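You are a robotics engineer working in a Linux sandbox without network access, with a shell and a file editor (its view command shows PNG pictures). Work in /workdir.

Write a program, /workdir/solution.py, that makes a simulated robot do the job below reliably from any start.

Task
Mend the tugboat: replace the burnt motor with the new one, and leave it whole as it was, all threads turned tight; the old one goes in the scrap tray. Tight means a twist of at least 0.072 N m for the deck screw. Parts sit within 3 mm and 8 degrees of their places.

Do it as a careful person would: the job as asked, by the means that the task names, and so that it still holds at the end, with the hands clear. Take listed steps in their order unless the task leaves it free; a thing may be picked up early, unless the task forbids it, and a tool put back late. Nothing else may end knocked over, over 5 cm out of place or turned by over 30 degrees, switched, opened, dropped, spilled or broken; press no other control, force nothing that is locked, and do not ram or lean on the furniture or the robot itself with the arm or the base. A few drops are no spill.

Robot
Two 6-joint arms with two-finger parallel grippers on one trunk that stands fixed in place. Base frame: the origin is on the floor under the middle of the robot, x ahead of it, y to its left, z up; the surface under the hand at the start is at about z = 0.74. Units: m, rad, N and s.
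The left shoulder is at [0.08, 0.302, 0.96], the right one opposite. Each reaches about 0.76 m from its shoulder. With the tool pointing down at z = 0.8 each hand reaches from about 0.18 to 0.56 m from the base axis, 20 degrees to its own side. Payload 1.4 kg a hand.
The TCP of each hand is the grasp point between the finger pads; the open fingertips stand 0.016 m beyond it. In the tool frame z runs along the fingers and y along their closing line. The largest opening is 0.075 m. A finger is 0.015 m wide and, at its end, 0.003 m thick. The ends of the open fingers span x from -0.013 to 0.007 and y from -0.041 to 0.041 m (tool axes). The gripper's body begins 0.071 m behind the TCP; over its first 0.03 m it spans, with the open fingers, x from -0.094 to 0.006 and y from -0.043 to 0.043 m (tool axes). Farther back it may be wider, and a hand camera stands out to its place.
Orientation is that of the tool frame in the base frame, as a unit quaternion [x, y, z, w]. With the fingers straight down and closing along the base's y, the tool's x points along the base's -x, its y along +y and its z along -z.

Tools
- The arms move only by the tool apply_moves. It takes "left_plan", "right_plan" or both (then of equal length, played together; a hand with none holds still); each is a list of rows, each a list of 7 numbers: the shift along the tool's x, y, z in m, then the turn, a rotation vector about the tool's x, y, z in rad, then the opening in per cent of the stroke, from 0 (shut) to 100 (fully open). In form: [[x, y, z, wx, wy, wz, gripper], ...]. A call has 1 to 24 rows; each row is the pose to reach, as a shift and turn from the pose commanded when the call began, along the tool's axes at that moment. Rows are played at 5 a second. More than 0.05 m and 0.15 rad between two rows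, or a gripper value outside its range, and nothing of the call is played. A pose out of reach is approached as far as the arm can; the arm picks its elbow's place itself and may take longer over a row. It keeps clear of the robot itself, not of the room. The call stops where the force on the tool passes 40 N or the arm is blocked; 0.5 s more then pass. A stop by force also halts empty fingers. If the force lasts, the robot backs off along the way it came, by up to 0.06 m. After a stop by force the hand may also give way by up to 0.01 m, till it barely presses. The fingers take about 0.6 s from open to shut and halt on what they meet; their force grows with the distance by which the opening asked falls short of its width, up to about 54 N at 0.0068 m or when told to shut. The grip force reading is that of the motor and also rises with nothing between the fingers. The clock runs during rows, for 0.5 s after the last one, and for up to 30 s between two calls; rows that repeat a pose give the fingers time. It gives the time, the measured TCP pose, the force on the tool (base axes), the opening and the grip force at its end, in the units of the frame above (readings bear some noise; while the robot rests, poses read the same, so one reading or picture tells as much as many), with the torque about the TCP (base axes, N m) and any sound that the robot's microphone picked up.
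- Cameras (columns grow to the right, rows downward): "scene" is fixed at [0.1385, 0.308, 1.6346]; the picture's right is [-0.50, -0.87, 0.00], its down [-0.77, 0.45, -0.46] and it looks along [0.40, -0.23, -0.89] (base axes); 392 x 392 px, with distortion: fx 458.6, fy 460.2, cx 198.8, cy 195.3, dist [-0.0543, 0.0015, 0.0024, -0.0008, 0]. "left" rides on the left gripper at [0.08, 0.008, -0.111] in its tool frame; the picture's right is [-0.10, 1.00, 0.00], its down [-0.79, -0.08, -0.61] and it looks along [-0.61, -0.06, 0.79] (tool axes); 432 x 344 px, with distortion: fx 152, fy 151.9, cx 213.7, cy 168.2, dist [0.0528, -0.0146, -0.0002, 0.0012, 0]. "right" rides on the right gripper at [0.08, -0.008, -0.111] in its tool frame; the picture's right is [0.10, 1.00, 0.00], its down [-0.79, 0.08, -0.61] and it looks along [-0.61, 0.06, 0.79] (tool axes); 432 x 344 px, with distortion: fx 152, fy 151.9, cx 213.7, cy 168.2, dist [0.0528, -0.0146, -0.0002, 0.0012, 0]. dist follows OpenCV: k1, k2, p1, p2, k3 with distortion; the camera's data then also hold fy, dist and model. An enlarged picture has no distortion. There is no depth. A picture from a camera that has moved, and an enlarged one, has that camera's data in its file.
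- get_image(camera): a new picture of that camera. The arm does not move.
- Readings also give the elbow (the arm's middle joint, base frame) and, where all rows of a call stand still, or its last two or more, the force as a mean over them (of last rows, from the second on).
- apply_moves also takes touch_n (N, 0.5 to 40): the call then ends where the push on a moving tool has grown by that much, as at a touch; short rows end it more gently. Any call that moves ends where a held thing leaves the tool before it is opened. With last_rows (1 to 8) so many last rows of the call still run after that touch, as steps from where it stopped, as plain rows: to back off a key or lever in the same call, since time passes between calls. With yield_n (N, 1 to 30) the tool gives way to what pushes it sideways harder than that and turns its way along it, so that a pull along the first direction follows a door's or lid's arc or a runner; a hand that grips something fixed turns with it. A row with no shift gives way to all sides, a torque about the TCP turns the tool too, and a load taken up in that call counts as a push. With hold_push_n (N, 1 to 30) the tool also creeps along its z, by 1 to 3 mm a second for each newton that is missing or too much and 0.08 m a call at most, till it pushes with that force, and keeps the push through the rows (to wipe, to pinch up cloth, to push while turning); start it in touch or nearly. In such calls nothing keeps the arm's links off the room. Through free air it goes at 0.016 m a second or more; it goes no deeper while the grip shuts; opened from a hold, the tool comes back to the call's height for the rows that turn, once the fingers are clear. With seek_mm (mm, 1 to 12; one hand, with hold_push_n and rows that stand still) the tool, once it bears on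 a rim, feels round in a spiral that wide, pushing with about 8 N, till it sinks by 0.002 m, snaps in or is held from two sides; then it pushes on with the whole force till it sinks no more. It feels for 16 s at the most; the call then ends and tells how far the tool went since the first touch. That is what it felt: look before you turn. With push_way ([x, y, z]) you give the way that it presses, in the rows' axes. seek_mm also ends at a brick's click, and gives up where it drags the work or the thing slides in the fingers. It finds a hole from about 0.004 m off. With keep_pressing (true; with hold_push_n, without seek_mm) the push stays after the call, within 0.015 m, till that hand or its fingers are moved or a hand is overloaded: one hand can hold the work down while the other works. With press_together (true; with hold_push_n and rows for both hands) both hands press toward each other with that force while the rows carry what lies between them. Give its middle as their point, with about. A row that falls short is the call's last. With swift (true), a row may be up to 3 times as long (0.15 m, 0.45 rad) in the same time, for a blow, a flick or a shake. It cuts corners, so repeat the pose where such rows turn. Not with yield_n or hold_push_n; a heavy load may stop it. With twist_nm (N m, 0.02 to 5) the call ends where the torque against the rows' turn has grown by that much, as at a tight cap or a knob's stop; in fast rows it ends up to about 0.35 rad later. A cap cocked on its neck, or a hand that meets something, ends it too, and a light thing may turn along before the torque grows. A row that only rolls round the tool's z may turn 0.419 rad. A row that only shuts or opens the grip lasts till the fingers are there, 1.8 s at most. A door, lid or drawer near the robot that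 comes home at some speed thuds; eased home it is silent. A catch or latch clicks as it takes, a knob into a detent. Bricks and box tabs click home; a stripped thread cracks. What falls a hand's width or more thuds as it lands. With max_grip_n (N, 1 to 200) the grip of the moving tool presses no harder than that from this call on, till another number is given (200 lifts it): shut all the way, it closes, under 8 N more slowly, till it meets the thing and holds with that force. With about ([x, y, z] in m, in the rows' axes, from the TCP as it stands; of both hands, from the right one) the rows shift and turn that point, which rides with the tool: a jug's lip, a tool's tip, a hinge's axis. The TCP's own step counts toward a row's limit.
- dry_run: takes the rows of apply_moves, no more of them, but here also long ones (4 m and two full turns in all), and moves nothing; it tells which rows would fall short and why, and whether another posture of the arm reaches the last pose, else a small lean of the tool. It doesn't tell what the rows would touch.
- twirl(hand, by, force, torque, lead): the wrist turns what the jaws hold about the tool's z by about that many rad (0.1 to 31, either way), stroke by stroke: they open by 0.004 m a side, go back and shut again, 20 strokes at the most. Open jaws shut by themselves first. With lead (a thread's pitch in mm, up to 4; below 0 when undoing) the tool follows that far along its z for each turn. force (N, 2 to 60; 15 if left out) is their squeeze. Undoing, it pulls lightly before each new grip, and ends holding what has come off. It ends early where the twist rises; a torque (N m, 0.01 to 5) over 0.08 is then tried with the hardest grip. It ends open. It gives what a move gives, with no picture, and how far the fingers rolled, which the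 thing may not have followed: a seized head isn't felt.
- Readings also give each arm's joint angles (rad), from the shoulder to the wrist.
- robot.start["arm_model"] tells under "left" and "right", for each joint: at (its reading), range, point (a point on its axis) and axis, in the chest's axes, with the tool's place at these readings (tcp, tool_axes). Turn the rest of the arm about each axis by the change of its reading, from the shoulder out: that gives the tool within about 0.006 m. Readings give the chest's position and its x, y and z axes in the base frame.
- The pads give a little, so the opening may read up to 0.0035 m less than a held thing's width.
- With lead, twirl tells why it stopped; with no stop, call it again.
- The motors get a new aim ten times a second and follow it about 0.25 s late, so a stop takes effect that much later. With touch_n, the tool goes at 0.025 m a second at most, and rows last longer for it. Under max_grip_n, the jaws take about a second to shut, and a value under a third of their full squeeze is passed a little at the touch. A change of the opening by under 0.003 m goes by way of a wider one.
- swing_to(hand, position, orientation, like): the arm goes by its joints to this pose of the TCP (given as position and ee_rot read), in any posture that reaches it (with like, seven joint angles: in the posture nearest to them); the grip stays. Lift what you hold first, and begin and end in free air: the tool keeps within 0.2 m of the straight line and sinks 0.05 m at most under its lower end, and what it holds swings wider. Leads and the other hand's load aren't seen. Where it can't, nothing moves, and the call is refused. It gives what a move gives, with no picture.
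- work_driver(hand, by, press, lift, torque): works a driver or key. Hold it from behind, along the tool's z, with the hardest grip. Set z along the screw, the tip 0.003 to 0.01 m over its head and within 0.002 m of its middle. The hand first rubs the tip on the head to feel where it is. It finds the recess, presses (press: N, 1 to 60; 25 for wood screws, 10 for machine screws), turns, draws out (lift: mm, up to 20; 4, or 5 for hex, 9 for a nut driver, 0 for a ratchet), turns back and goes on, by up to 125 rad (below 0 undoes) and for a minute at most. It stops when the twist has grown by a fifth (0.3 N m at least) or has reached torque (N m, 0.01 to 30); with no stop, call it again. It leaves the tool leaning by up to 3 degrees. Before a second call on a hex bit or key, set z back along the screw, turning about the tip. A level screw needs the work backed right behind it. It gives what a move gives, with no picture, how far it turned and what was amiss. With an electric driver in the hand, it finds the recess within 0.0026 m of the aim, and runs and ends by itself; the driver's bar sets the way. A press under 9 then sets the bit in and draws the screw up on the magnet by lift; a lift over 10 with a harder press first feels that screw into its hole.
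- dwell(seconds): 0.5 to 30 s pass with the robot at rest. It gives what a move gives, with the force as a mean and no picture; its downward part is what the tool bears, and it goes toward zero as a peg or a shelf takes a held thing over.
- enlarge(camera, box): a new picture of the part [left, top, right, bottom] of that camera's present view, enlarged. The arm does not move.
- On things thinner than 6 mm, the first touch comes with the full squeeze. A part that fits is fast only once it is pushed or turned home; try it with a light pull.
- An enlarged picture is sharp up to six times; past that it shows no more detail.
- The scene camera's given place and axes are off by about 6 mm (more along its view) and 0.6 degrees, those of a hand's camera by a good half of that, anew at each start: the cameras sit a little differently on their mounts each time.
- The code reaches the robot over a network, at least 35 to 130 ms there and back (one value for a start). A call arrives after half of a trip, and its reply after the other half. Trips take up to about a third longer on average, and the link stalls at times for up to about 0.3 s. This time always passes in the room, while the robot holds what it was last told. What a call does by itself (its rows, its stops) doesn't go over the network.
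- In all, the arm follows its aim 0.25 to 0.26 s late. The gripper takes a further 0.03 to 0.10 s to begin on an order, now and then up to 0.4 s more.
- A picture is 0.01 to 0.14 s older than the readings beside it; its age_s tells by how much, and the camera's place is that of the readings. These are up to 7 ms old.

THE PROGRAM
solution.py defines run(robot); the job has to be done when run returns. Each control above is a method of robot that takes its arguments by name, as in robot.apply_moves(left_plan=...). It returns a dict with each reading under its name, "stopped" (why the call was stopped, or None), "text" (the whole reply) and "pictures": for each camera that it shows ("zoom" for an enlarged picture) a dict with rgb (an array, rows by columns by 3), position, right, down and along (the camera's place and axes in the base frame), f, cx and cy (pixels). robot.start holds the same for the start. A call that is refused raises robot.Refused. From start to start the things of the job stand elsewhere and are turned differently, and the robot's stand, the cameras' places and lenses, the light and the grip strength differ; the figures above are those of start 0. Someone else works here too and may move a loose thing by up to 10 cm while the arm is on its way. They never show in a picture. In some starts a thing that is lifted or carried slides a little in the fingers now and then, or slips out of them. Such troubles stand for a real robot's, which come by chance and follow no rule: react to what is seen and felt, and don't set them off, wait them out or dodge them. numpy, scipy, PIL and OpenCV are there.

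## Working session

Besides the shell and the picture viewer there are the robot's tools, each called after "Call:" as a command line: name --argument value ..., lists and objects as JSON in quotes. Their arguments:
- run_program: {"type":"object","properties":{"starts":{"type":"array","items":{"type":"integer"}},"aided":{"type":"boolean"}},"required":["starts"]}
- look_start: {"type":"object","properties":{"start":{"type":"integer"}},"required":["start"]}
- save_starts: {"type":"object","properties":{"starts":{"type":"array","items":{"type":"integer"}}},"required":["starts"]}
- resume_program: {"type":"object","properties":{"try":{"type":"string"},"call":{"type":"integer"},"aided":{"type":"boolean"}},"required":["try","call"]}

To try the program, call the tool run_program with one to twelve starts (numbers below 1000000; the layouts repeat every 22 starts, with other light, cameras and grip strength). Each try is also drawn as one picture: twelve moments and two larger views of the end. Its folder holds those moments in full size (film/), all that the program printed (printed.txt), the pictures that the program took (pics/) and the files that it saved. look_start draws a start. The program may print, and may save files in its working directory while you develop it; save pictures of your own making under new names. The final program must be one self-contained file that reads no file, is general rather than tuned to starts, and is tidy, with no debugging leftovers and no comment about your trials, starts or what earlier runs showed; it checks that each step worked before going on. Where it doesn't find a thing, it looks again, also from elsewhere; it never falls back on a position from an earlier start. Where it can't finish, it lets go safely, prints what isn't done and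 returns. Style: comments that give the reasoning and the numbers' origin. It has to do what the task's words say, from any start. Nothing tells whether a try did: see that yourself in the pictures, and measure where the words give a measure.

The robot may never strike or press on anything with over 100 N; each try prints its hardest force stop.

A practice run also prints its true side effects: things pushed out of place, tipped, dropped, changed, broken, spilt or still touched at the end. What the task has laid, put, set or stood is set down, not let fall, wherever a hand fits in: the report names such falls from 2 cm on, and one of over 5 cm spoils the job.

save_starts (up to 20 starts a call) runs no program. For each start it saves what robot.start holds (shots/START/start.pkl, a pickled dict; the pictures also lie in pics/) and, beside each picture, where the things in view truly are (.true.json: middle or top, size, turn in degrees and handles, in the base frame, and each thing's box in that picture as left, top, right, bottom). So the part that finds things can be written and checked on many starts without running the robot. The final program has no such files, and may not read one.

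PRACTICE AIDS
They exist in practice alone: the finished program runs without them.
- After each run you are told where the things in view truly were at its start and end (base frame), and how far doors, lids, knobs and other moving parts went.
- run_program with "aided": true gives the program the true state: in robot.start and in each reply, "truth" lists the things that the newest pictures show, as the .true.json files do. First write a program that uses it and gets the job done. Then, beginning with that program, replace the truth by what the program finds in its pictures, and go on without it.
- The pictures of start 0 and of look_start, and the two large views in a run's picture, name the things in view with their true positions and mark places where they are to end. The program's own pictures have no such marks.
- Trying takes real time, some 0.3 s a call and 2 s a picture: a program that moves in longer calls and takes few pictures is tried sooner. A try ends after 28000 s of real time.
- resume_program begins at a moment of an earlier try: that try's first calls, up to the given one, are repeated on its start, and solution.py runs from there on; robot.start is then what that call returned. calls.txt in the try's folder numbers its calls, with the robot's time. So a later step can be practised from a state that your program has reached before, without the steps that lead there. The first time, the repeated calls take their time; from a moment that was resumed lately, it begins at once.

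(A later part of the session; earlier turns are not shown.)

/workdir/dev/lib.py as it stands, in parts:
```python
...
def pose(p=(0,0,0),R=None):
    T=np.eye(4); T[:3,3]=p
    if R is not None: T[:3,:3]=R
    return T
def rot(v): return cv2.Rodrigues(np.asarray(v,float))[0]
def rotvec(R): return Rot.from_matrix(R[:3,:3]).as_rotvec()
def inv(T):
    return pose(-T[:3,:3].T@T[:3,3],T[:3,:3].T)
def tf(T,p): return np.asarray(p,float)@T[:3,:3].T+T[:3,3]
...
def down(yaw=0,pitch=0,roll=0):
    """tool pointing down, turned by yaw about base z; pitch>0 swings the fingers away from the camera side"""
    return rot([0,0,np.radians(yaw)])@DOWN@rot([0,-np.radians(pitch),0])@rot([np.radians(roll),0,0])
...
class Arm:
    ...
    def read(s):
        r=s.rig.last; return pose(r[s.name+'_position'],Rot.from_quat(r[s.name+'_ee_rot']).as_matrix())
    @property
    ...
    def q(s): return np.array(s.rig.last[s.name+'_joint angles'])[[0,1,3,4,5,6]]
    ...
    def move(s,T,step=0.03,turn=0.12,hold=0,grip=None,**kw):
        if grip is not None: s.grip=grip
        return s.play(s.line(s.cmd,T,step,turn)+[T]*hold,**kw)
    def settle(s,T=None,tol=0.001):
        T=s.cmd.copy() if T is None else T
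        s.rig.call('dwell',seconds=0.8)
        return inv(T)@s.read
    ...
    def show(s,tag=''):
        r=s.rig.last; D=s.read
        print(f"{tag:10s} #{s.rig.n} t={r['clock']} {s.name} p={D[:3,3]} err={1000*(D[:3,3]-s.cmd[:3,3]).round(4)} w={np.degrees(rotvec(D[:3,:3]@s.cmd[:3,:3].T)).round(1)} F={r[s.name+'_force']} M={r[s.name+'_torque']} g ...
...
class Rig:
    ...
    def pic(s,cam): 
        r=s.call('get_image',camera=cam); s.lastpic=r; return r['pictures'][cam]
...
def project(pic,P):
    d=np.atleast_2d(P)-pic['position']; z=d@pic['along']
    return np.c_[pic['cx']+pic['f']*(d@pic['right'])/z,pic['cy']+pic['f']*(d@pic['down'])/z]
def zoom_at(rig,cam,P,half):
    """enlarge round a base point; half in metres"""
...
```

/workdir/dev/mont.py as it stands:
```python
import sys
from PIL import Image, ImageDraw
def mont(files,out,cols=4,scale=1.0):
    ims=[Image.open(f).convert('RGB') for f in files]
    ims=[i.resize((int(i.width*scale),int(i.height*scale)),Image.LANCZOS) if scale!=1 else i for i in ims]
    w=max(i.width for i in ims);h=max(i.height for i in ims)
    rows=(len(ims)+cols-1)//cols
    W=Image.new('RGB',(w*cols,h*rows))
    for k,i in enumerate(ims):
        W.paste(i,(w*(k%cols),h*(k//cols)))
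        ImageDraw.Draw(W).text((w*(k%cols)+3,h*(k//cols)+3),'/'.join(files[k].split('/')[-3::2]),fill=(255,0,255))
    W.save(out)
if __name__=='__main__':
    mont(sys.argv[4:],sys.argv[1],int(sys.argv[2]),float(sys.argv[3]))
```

Call:
run_program --starts '[0]' --aided true

```text
start 0: the program ran to its end; ended at 34 s after 32 calls; force stops 0; side effects: tug house is still touched; picture: runs/005_start0/film.png
truly, at the start (base frame, m): tugboat hull middle [0.415, 0.176, 0.775], turned -90.0 degrees; new motor middle [0.506, 0.098, 0.748], turned 62.0 degrees; boat deck middle [0.415, 0.176, 0.805], turned -90.0 degrees; wheelhouse middle [0.415, 0.154, 0.808], turned -90.0 degrees; scrap tray top [0.48, -0.028, 0.744], turned -88.0 degrees; cross screwdriver middle [0.303, 0.042, 0.755], turned -109.0 degrees; screw tray middle [0.525, 0.38, 0.746], turned -90.0 degrees; scrap tray middle [0.48, -0.028, 0.752], turned -88.0 degrees; tugboat leaflet middle [0.707, 0.152, 0.873], turned -99.0 degrees
truly, at the end (base frame, m): tugboat hull middle [0.415, 0.174, 0.785], turned -88.0 degrees; new motor middle [0.506, 0.098, 0.748], turned 62.0 degrees; boat deck middle [0.414, 0.174, 0.814], turned -88.0 degrees; wheelhouse middle [0.415, 0.153, 0.817], turned -88.0 degrees; scrap tray top [0.48, -0.028, 0.744], turned -88.0 degrees; cross screwdriver middle [0.303, 0.042, 0.755], turned -109.0 degrees; scrap tray middle [0.48, -0.028, 0.752], turned -88.0 degrees; screw tray middle [0.525, 0.38, 0.746], turned -90.0 degrees; tugboat leaflet middle [0.707, 0.152, 0.873], turned -99.0 degrees
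] gap=0.0749 ff=0.0 []
    deck screw [0.424, 0.246, 0.789] [0.009, 0.009, 0.011] -90.0 0 [0.784, 0.795]
    screw tray [0.525, 0.38, 0.746] [0.09, 0.07, 0.012] -90.0 0 [0.74, 0.752]
    cross screwdriver [0.303, 0.042, 0.755] [0.204, 0.034, 0.031] -109.0 0 [0.74, 0.771]
view       #11 t=12.4 left p=[0.4343 0.177  0.8774] err=[-0.7  1.  -2.6] w=[-0.1  0.   0.4] F=[0.7, -0.8, -3.4] M=[-0.04, -0.04, 0.04] gap=0.0749 ff=0.1 []
    deck screw [0.424, 0.246, 0.789] [0.009, 0.009, 0.011] -90.0 0 [0.784, 0.795]
    cross screwdriver [0.303, 0.042, 0.755] [0.204, 0.034, 0.031] -109.0 0 [0.74, 0.771]
    screw tray [0.525, 0.38, 0.746] [0.09, 0.07, 0.012] -90.0 0 [0.74, 0.752]
view       #14 t=16.1 left p=[0.4121 0.1463 0.8797] err=[-2.9  0.3 -0.3] w=[0.1 0.4 0.4] F=[-2.3, 0.9, -2.4] M=[0.04, 0.01, 0.04] gap=0.0749 ff=0.0 []
    deck screw [0.424, 0.246, 0.789] [0.009, 0.009, 0.011] -90.0 0 [0.784, 0.795]
    cross screwdriver [0.303, 0.042, 0.755] [0.204, 0.034, 0.031] -109.0 0 [0.74, 0.771]
    screw tray [0.525, 0.38, 0.746] [0.09, 0.07, 0.012] -90.0 0 [0.74, 0.752]
above      #17 t=18.4 left p=[0.4139 0.1551 0.8643] err=[-1.1  1.1  4.3] w=[-0.1  0.1  0.3] F=[-0.3, -0.1, 2.8] M=[0.02, 0.04, 0.06] gap=0.0749 ff=0.1 []
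at         #20 t=21.5 left p=[0.4147 0.1535 0.8223] err=[-0.3 -0.5  2.3] w=[-0.1  0.1  0.2] F=[-0.8, -0.2, 2.1] M=[0.04, 0.09, 0.06] gap=0.0749 ff=0.1 []
grip       #22 t=25.2 left p=[0.4157 0.154  0.8211] err=[0.7 0.  1.1] w=[-0.1 -0.2 -0.3] F=[5.3, -2.8, 4.5] M=[-0.03, 0.07, -0.06] gap=0.0403 ff=15.7 []
lift       #25 t=27.9 left p=[0.4167 0.1525 0.8231] err=[ 1.7 -1.5 -1.9] w=[-0.2 -0.3 -0.3] F=[6.4, -2.6, -2.8] M=[-0.06, 0.06, -0.03] gap=0.0396 ff=16.4 []
    tugboat hull [0.415, 0.175, 0.776] [0.178, 0.06, 0.055] -89.0 1 [0.748, 0.805]
    wheelhouse [0.415, 0.153, 0.808] [0.054, 0.04, 0.033] -89.0 1 [0.792, 0.825]
lift       #28 t=31.0 left p=[0.4166 0.1524 0.8283] err=[ 1.6 -1.6 -1.7] w=[-0.1 -0.1 -0.2] F=[-0.9, 1.3, -2.9] M=[-0.03, -0.04, -0.03] gap=0.0396 ff=16.3 []
    tugboat hull [0.415, 0.174, 0.781] [0.178, 0.06, 0.055] -88.0 1 [0.752, 0.81]
    wheelhouse [0.415, 0.153, 0.814] [0.054, 0.04, 0.033] -88.0 1 [0.797, 0.831]
lift       #31 t=34.2 left p=[0.4164 0.1524 0.8319] err=[ 1.4 -1.6 -3.1] w=[-0.3 -0.2 -0.2] F=[6.1, -3.6, -3.8] M=[-0.03, -0.03, -0.08] gap=0.0396 ff=16.3 []
    tugboat hull [0.415, 0.174, 0.785] [0.178, 0.06, 0.055] -88.0 2 [0.755, 0.815]
    wheelhouse [0.415, 0.153, 0.817] [0.054, 0.04, 0.033] -88.0 1 [0.8, 0.835]
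```

```bash
cd /workdir; d=$(ls -d runs/* | tail -1); python3 dev/mont.py dev/a.png 4 1 $d/pics/*zoom.png
```

```text
(no output)
```

View /workdir/dev/a.png

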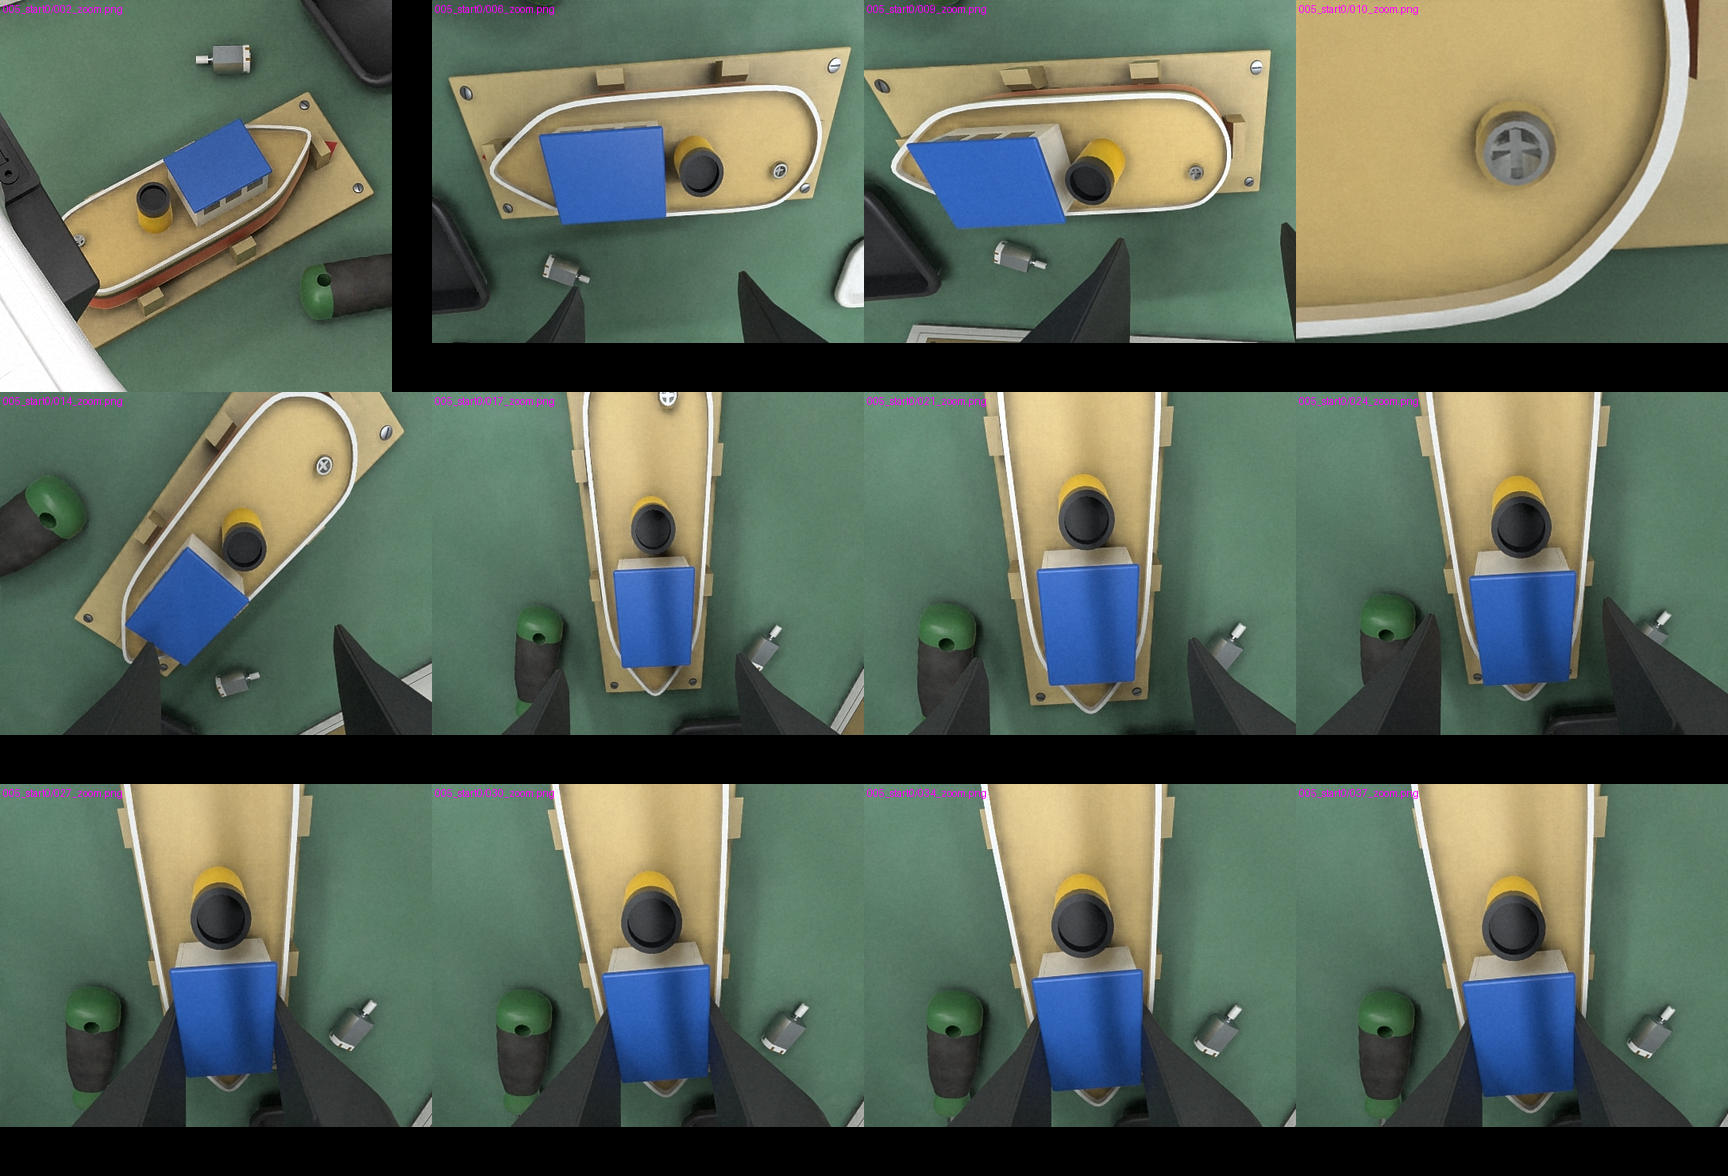

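```bash
cd /workdir; cat > solution.py <<'EOF'
import sys; sys.path.insert(0,'/workdir/dev')
from lib import *
import pickle
def run(robot):
    g=Rig(robot); L,R=g.L,g.R
    R.move(pose([0.3,-0.25,0.98],down()))
    out=[]
    P=np.array([0.5,0.2,1.1])
    Rh=down(0,90)
    for Rr,gr in ((Rh,100),(Rh,0),(Rh@rot([0,0,np.pi/2]),0)):
        L.move(pose(P,Rr),grip=gr); L.settle(); L.show()
        out.append((L.read,zoom_at(g,'scene',tf(L.read,[0,0,-0.1]),0.16)))
        out.append((L.read,zoom_at(g,'scene',tf(L.read,[0,0,-0.025]),0.055)))
    pickle.dump(out,open('out.pkl','wb'))
EOF
```

```text
(no output)
```

Call:
run_program --starts '[6]'

```text
start 6: the program ran to its end; ended at 15 s after 13 calls; force stops 0; side effects: none; picture: runs/006_start6/film.png
truly, at the start (base frame, m): tugboat hull middle [0.565, 0.176, 0.775], turned -90.0 degrees; new motor middle [0.481, 0.088, 0.748], turned -73.0 degrees; boat deck middle [0.565, 0.176, 0.805], turned -90.0 degrees; wheelhouse middle [0.565, 0.154, 0.808], turned -90.0 degrees; scrap tray top [0.555, -0.072, 0.744], turned -87.0 degrees; cross screwdriver middle [0.423, -0.049, 0.755], turned -110.0 degrees; scrap tray middle [0.555, -0.072, 0.752], turned -87.0 degrees
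truly, at the end (base frame, m): tugboat hull middle [0.565, 0.176, 0.775], turned -90.0 degrees; new motor middle [0.481, 0.088, 0.748], turned -73.0 degrees; boat deck middle [0.565, 0.176, 0.805], turned -90.0 degrees; deck screw middle [0.574, 0.246, 0.789], turned -90.0 degrees; wheelhouse middle [0.565, 0.154, 0.808], turned -90.0 degrees; scrap tray top [0.555, -0.072, 0.744], turned -87.0 degrees; cross screwdriver middle [0.423, -0.049, 0.755], turned -110.0 degrees; scrap tray middle [0.555, -0.072, 0.752], turned -87.0 degrees; screw tray middle [0.675, 0.38, 0.746], turned -90.0 degrees; tugboat leaflet middle [0.853, 0.229, 0.873], turned -96.0 degrees
           #3 t=6.9 left p=[0.4989 0.1993 1.0975] err=[-1.1 -0.7 -2.5] w=[-0.2  0.6 -0.2] F=[-4.2, 2.1, -0.8] M=[0.01, 0.1, -0.07] gap=0.0749 ff=0.0 []
           #7 t=9.8 left p=[0.4992 0.1998 1.0977] err=[-0.8 -0.2 -2.3] w=[-0.2  0.6 -0.1] F=[-3.3, 2.3, -0.9] M=[0.0, 0.04, -0.07] gap=0.0 ff=45.2 []
           #11 t=14.8 left p=[0.5012 0.1998 1.0999] err=[ 1.2 -0.2 -0.1] w=[-0.4  0.5 -0.2] F=[0.5, 0.3, 3.3] M=[-0.02, 0.11, -0.08] gap=0.0 ff=45.1 []
```

```bash
cd /workdir; d=$(ls -d runs/* | tail -1); cat > dev/t.py <<EOF
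import sys,pickle; sys.path.insert(0,'/workdir/dev')
from lib import *
out=pickle.load(open('$d/out.pkl','rb'))
ims=[]
for k,(T,p) in enumerate(out):
    im=cv2.resize(p['rgb'],None,fx=1.5,fy=1.5,interpolation=cv2.INTER_CUBIC)
    im=(255*(im/255.)**0.6).astype(np.uint8)
    st=0.05 if k%2==0 else 0.02
    for a in np.arange(-4,5)*st:
        for z in np.arange(-6,2)*st:
            u=project(p,tf(T,[0,a,z] if k<4 else [a,0,z]))[0]*1.5
            cv2.circle(im,tuple(int(x) for x in u),2,(255,0,0) if a==0 and z==0 else (255,255,0),-1)
    ims.append(im)
cv2.imwrite('/workdir/dev/a.png',np.vstack([np.hstack(ims[0::2]),np.hstack(ims[1::2])])[:,:,::-1])
EOF
python3 dev/t.py
```

```text
(no output)
```

View /workdir/dev/a.png

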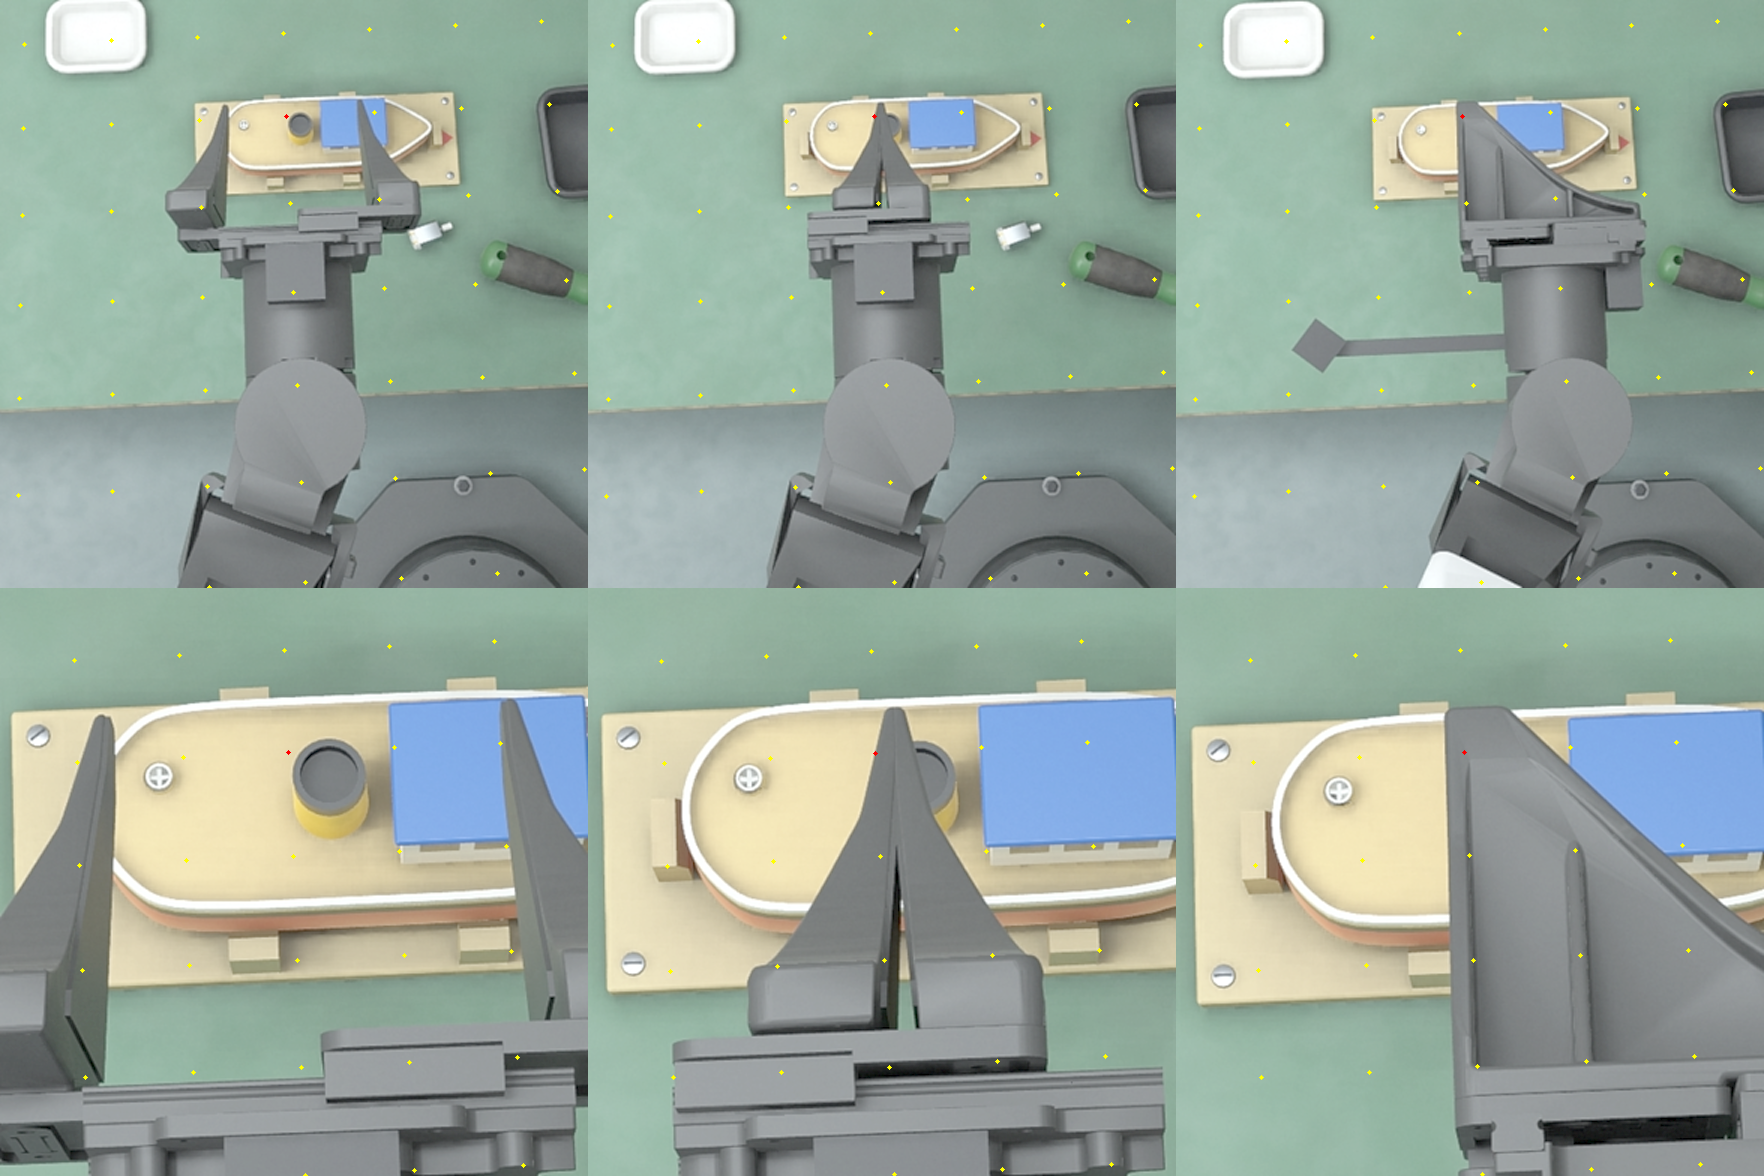

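```bash
cd /workdir; cat > dev/tools.py <<'EOF'
import json,sys,glob,pickle
sys.path.insert(0,'/workdir/dev')
import numpy as np, cv2
np.set_printoptions(precision=4, suppress=True, linewidth=160)
def load(path):
    path=path[:-4] if path.endswith('.png') else path
    p=json.load(open(path+'.json'))
    p={k:(np.array(v) if isinstance(v,list) else v) for k,v in p.items()}
    p['rgb']=cv2.imread(path+'.png')[:,:,::-1].copy(); return p
def campose(p):
    M=np.c_[p['right'],p['down'],p['along']]; U,_,Vt=np.linalg.svd(M)
    T=np.eye(4);T[:3,:3]=U@Vt;T[:3,3]=p['position'];return T
def rect(p,C,origin,z,xr,yr,s=6,grid=10,gamma=1.0):
    """top view: picture right = -y, picture up = +x; C camera pose; xr,yr in mm"""
    ys=np.arange(yr[1],yr[0],-1/s); xs=np.arange(xr[1],xr[0],-1/s)
    Y,X=np.meshgrid(ys,xs); P=np.stack([X,Y,np.full_like(X,z)],-1)/1000+origin
    c=(P-C[:3,3])@C[:3,:3]
    im=cv2.remap(p['rgb'],(p['cx']+p['f']*c[...,0]/c[...,2]).astype('f4'),(p['cy']+p['f']*c[...,1]/c[...,2]).astype('f4'),cv2.INTER_CUBIC)
    im=(255*(im/255.)**gamma).astype(np.uint8)
    if grid:
      for x in np.arange(np.ceil(xr[0]/grid)*grid,xr[1],grid):
        cv2.putText(im,f'{x:.0f}',(0,int((xr[1]-x)*s)+3),0,0.35,(255,0,255))
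        for y in np.arange(np.ceil(yr[0]/grid)*grid,yr[1],grid):
            cv2.drawMarker(im,(int(round((yr[1]-y)*s)),int(round((xr[1]-x)*s))),(255,0,255),cv2.MARKER_CROSS,5)
      for y in np.arange(np.ceil(yr[0]/grid)*grid,yr[1],grid):
        cv2.putText(im,f'{y:.0f}',(int((yr[1]-y)*s)-8,10),0,0.35,(255,0,255))
    return im
def save(im,name='a'): cv2.imwrite(f'/workdir/dev/{name}.png',np.ascontiguousarray(im[:,:,::-1]))
def tile(ims,cols):
    h=max(i.shape[0] for i in ims);w=max(i.shape[1] for i in ims);rows=(len(ims)+cols-1)//cols
    W=np.zeros((h*rows,w*cols,3),np.uint8)
    for k,i in enumerate(ims): W[h*(k//cols):h*(k//cols)+i.shape[0],w*(k%cols):w*(k%cols)+i.shape[1]]=i
    return W
EOF
cat > dev/t.py <<'EOF'
from tools import *
p=load('/workdir/runs/003_start6/pics/012_zoom');C=campose(p)
o=np.array([0.565,0.176,0.74])
save(tile([rect(p,C,o,8,(-50,60),(-125,125)),rect(p,C,o,53,(-50,60),(-125,125))],1))
EOF
cd dev; python3 t.py
```

```text
(no output)
```

View /workdir/dev/a.png

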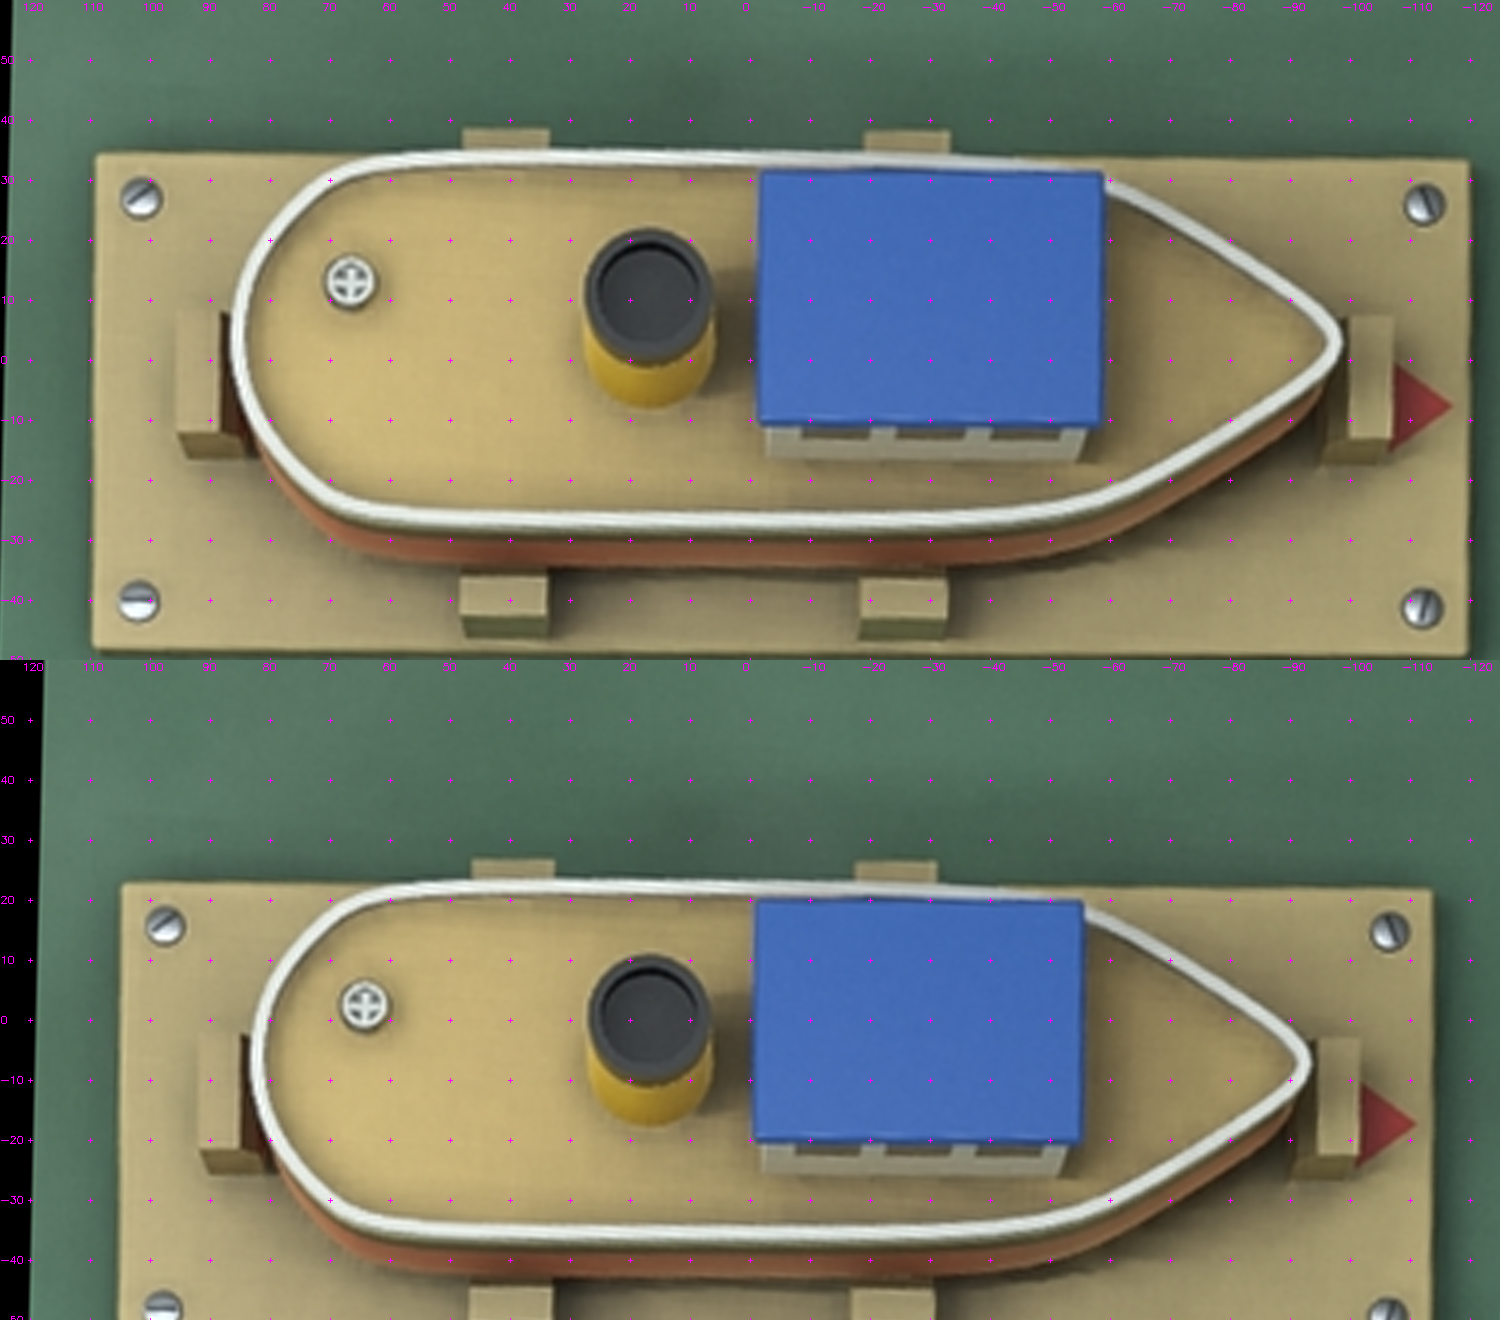

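```bash
cd /workdir; cat > dev/vis.py <<'EOF'
import numpy as np, cv2
from lib import pose,rot,rotvec,inv,tf
MM=0.001
class Edges:
    """points on edges of a part: p place, t direction along, o direction from the 'inside' colour to the other, w colour weights"""
    def __init__(s,p,t,o,w,tag=0):
        s.p=np.asarray(p,float).reshape(-1,3); n=len(s.p)
        s.t,s.o,s.w=(np.broadcast_to(np.asarray(a,float),(n,3)).copy() for a in (t,o,w))
        s.tag=np.broadcast_to(tag,(n,)).copy()
    def __add__(s,e): return Edges(*(np.concatenate([getattr(s,k),getattr(e,k)]) for k in ('p','t','o','w','tag')))
    def __getitem__(s,k): return Edges(s.p[k],s.t[k],s.o[k],s.w[k],s.tag[k])
def segment(a,b,o,w,step=3.,tag=0,trim=0.):
    a,b=np.array(a,float),np.array(b,float); L=np.linalg.norm(b-a); t=(b-a)/L
    n=max(2,int(round((L-2*trim)/step)))
    return Edges((a+np.outer(trim+(np.arange(n)+.5)/n*(L-2*trim),t))*MM,t,o,w,tag)
def ring(c,r,w,n=24,tag=0):
    a=(np.arange(n)+.5)*2*np.pi/n; o=np.c_[np.cos(a),np.sin(a),0*a]
    return Edges((np.array(c)+r*o)*MM,np.c_[-o[:,1],o[:,0],0*a],o,w,tag)
class Body:
    def __init__(s,model,T,sigma): s.model=model;s.T=T.copy();s.T0=T.copy();s.sigma=np.array(sigma,float)
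class View:
    def __init__(s,pic,C):
        s.pic=pic;s.C=C.copy();s.f=pic['f'];s.c=np.array([pic['cx'],pic['cy']])
        s.rgb=pic['rgb'];s.im=cv2.GaussianBlur(pic['rgb'].astype('f4'),(0,0),0.8); s.hide=None
    def px(s,P):
        c=tf(inv(s.C),P); return s.c+s.f*c[...,:2]/np.maximum(c[...,2:],1e-3)
    def ray(s,uv):
        d=np.concatenate([(np.asarray(uv,float)-s.c)/s.f,np.ones(np.shape(uv)[:-1]+(1,))],-1); return d@s.C[:3,:3].T
    def on_plane(s,uv,z):
        d=s.ray(uv); return s.C[:3,3]+d*((z-s.C[2,3])/d[...,2:])
def responses(v,body,span):
    e=body.model(tf(inv(body.T),v.C[:3,3])/MM)
    P=tf(body.T,e.p); R=body.T[:3,:3]
    u=v.px(P); t=v.px(P+1e-4*e.t@R.T)-u; o=v.px(P+1e-4*e.o@R.T)-u
    t/=np.linalg.norm(t,axis=1)[:,None]+1e-12
    n=np.c_[-t[:,1],t[:,0]]; n*=np.where((n*o).sum(1)<0,-1,1)[:,None]
    h,w=v.im.shape[:2]
    ok=(u>2).all(1)&(u<[w-3,h-3]).all(1)&(tf(inv(v.C),P)[:,2]>0.02)
    if v.hide is not None:
        k=np.clip(np.round(u).astype(int),0,[w-1,h-1]); ok&=~v.hide[k[:,1],k[:,0]]
    e,P,u,n,t=e[ok],P[ok],u[ok],n[ok],t[ok]
    if not len(P): return e,P,u,n,np.zeros((0,2*span+1))
    s=np.arange(-span-2,span+3)
    prof=0
    for a in (-1.,0.,1.):
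        g=(u+a*t)[:,None]+s[None,:,None]*n[:,None]
        prof=prof+cv2.remap(v.im,g[...,0].astype('f4'),g[...,1].astype('f4'),cv2.INTER_LINEAR,borderMode=cv2.BORDER_REPLICATE)/3
    f=(prof*e.w[:,None]).sum(2)
    r=(f[:,:-4]+f[:,1:-3]*2-f[:,3:-1]*2-f[:,4:])/3
    return e,P,u,n,r/(np.percentile(prof.max(2),75,axis=1)[:,None]*0.5+60)
def matches(v,body,span,floor=0.05):
    e,P,u,n,r=responses(v,body,span+1)
    s=np.arange(-span,span+1); m=r[:,1:-1]
    peak=(m>=r[:,:-2])&(m>r[:,2:])&(m>floor)
    sc=np.where(peak,np.sqrt(np.abs(m))*np.exp(-0.5*(s/(0.8*span))**2),0)
    k=sc.argmax(1) if len(P) else np.zeros(0,int); i=np.arange(len(P))
    a,b,c=r[i,k],r[i,k+1],r[i,k+2]
    d=s[k]+np.clip(0.5*(a-c)/np.minimum(a-2*b+c,-1e-9),-.5,.5)
    return e,P,u,n,d,np.where(sc[i,k]>0,np.clip(b/0.15,0,1),0)
def skew_rows(G,P): return np.c_[G,np.cross(P,G)]
def step_pose(T,x): return T@pose(x[:3],rot(x[3:]))
def delta(T0,T):
    D=inv(T0)@T; return np.r_[D[:3,3],rotvec(D)]
def fit(v,bodies,cam_sigma,spans=(8,5,3,2,2),pivot=None,C0=None):
    """Gauss-Newton on edge distances; the camera's prior is about the point `pivot` (world)."""
    C0=v.C.copy() if C0 is None else C0
    K=inv(v.C)@pose(v.C[:3,3] if pivot is None else pivot)   # camera -> pivot frame (world axes)
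    cam_sigma=np.array(cam_sigma,float)
    for span in spans:
        M=[matches(v,b,span) for b in bodies]
        goal=[m[2]+m[3]*m[4][:,None] for m in M]
        for it in range(4):
            N=6*(len(bodies)+1); F=v.C@K
            sig=np.maximum(np.concatenate([cam_sigma]+[b.sigma for b in bodies]),1e-7)
            x0=np.concatenate([delta(C0@K,F)]+[delta(b.T0,b.T) for b in bodies])
            H=np.diag(1/sig**2); g=-x0/sig**2
            for j,(b,(e,_,_,n,_,wt)) in enumerate(zip(bodies,M)):
                P=tf(b.T,e.p); c=tf(inv(v.C),P); z=c[:,2]
                res=((goal[j]-v.px(P))*n).sum(1)
                G=(v.f/z)[:,None]*np.c_[n,-(n*c[:,:2]).sum(1)/z]@v.C[:3,:3].T
                J=np.zeros((len(P),N))
                J[:,:6]=-skew_rows(G@F[:3,:3],tf(inv(F),P)); J[:,6*j+6:6*j+12]=skew_rows(G@b.T[:3,:3],e.p)
                k=max(1.2,span*(1.0,0.7,0.5,0.4)[it])
                w=wt*np.clip(1-(res/k)**2,0,1)**2/1.0**2
                H+=J.T@(J*w[:,None]); g+=J.T@(w*res)
                b.seen=len(P); b.good=(wt>0)&(np.abs(res)<1.2); b.res=res; b.e=e; b.goal=goal[j]; b.n=n; b.wt=wt
            x=np.linalg.solve(H*np.outer(sig,sig),g*sig)*sig
            v.C=step_pose(F,x[:6])@inv(K)
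            for j,b in enumerate(bodies): b.T=step_pose(b.T,x[6*j+6:6*j+12])
    sd=np.sqrt(np.diag(np.linalg.inv(H*np.outer(sig,sig))))*sig
    v.sd=sd[:6]
    for j,b in enumerate(bodies): b.sd=sd[6*j+6:6*j+12]
def coarse(v,bodies,reach,turn=6,zoom=0.06):
    """turn and shift the camera so that most edges fall on colour steps; reach in px"""
    span=int(reach*1.5+10)
    Q=[responses(v,b,span) for b in bodies]
    u,n,r=(np.concatenate([q[k] for q in Q]) for k in (2,3,4)); P=np.concatenate([q[1] for q in Q])
    if len(u)<5: return 0
    r=cv2.GaussianBlur(cv2.dilate(np.clip(r,0,0.2).astype('f4'),np.ones((1,3),'u1')),(7,1),1.5)
    st=max(2,reach/12); a=np.arange(-reach,reach+.1,st); S=np.stack(np.meshgrid(a,a),-1).reshape(-1,2)
    d0=S@n.T; mid=u.mean(0); q=u-mid; i=np.arange(len(u)); best=(-1,)
    for th in np.radians(np.linspace(-turn,turn,7 if turn else 1)):
        for sc in np.linspace(-zoom,zoom,5 if zoom else 1):
            m=sc*q+th*np.c_[-q[:,1],q[:,0]]
            k=np.clip(np.round(d0+(m*n).sum(1)).astype(int)+span,0,2*span)
            tot=r[i,k].mean(1); j=tot.argmax()
            if tot[j]>best[0]: best=(tot[j],u+m+S[j],sc)
    def unit(x): return x/np.linalg.norm(x,axis=-1,keepdims=True)
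    c=P.mean(0); v.C[:3,3]=c+(v.C[:3,3]-c)/(1+best[2])
    from scipy.spatial.transform import Rotation as Rot
    Rr=Rot.align_vectors(unit(P-v.C[:3,3]),unit(v.ray(best[1])))[0].as_matrix()
    v.C[:3,:3]=Rr@v.C[:3,:3]
    return best[0]
def draw(v,bodies,s=2):
    im=cv2.resize(v.rgb,None,fx=s,fy=s,interpolation=cv2.INTER_CUBIC)
    for b in bodies:
        if hasattr(b,'e'): e,good=b.e,b.good
        else: e=b.model(tf(inv(b.T),v.C[:3,3])/MM); good=np.zeros(len(e.p),bool)
        for u,g in zip(v.px(tf(b.T,e.p)),good):
            if np.abs(u).max()<5000: cv2.circle(im,tuple(int(round(16*((x+.5)*s-.5))) for x in u),14,(0,255,255) if g else (255,0,0),-1,cv2.LINE_AA,4)
    return im
EOF
cat > dev/t.py <<'EOF'
from tools import *
from vis import *
import scipy.interpolate as si
# rim centre line from the overhead picture
p=load('/workdir/runs/003_start6/pics/012_zoom');C=campose(p)
o=np.array([0.565,0.176,0.74])
s=6
im=rect(p,C,o,53,(-50,60),(-125,125),s,grid=0).astype(float)
b=cv2.GaussianBlur(im.min(2),(0,0),1)
X0,Y0=-6.6,-5.2
for y in (88,86,84,80,75,70,65,60,55,50,40,20,0,-20,-30,-40,-45,-50,-55,-60,-65,-70,-75,-80,-84,-86):
    col=b[:,int(round((125-(y+Y0))*s))]; xs=60-np.arange(len(col))/s
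    out=[]
    for sel in ((xs>X0)&(xs<X0+32),(xs<X0)&(xs>X0-32)):
        w=np.clip(col-185,0,None)*sel*(np.abs(xs-X0)>(0 if y>75 or y<-60 else 16)); out.append((w*xs).sum()/max(w.sum(),1e-9))
    print(y,np.round(np.mean(out),2),np.round((out[0]-out[1])/2,2))
row=b[int((60-X0)*s)]; ys=125-np.arange(len(row))/s
for sel in ((ys>78)&(ys<86),(ys<-85)&(ys>-96)):
    w=np.clip(row-185,0,None)*sel; print((w*ys).sum()/w.sum(), (w>0).sum()/s)
EOF
cd dev; python3 t.py
```

```text
88 -6.42 1.66
86 -6.57 8.3
84 -6.43 13.26
80 -6.41 18.84
75 -6.39 23.63
70 -6.33 26.42
65 -6.28 27.65
60 -6.32 28.24
55 -6.38 28.53
50 -6.37 28.69
40 -6.42 28.81
20 -6.49 28.79
0 -6.61 28.73
-20 -6.75 28.45
-30 -6.8 28.11
-40 -16.98 16.98
-45 -16.57 16.57
-50 -15.93 15.93
-55 -14.91 14.91
-60 -13.64 13.64
-65 -6.99 17.45
-70 -7.0 14.41
-75 -7.0 11.25
-80 -6.96 7.98
-84 -7.05 4.89
-86 -7.07 2.71
82.24980490527781 1.6666666666666667
-92.2620495518255 1.6666666666666667
```

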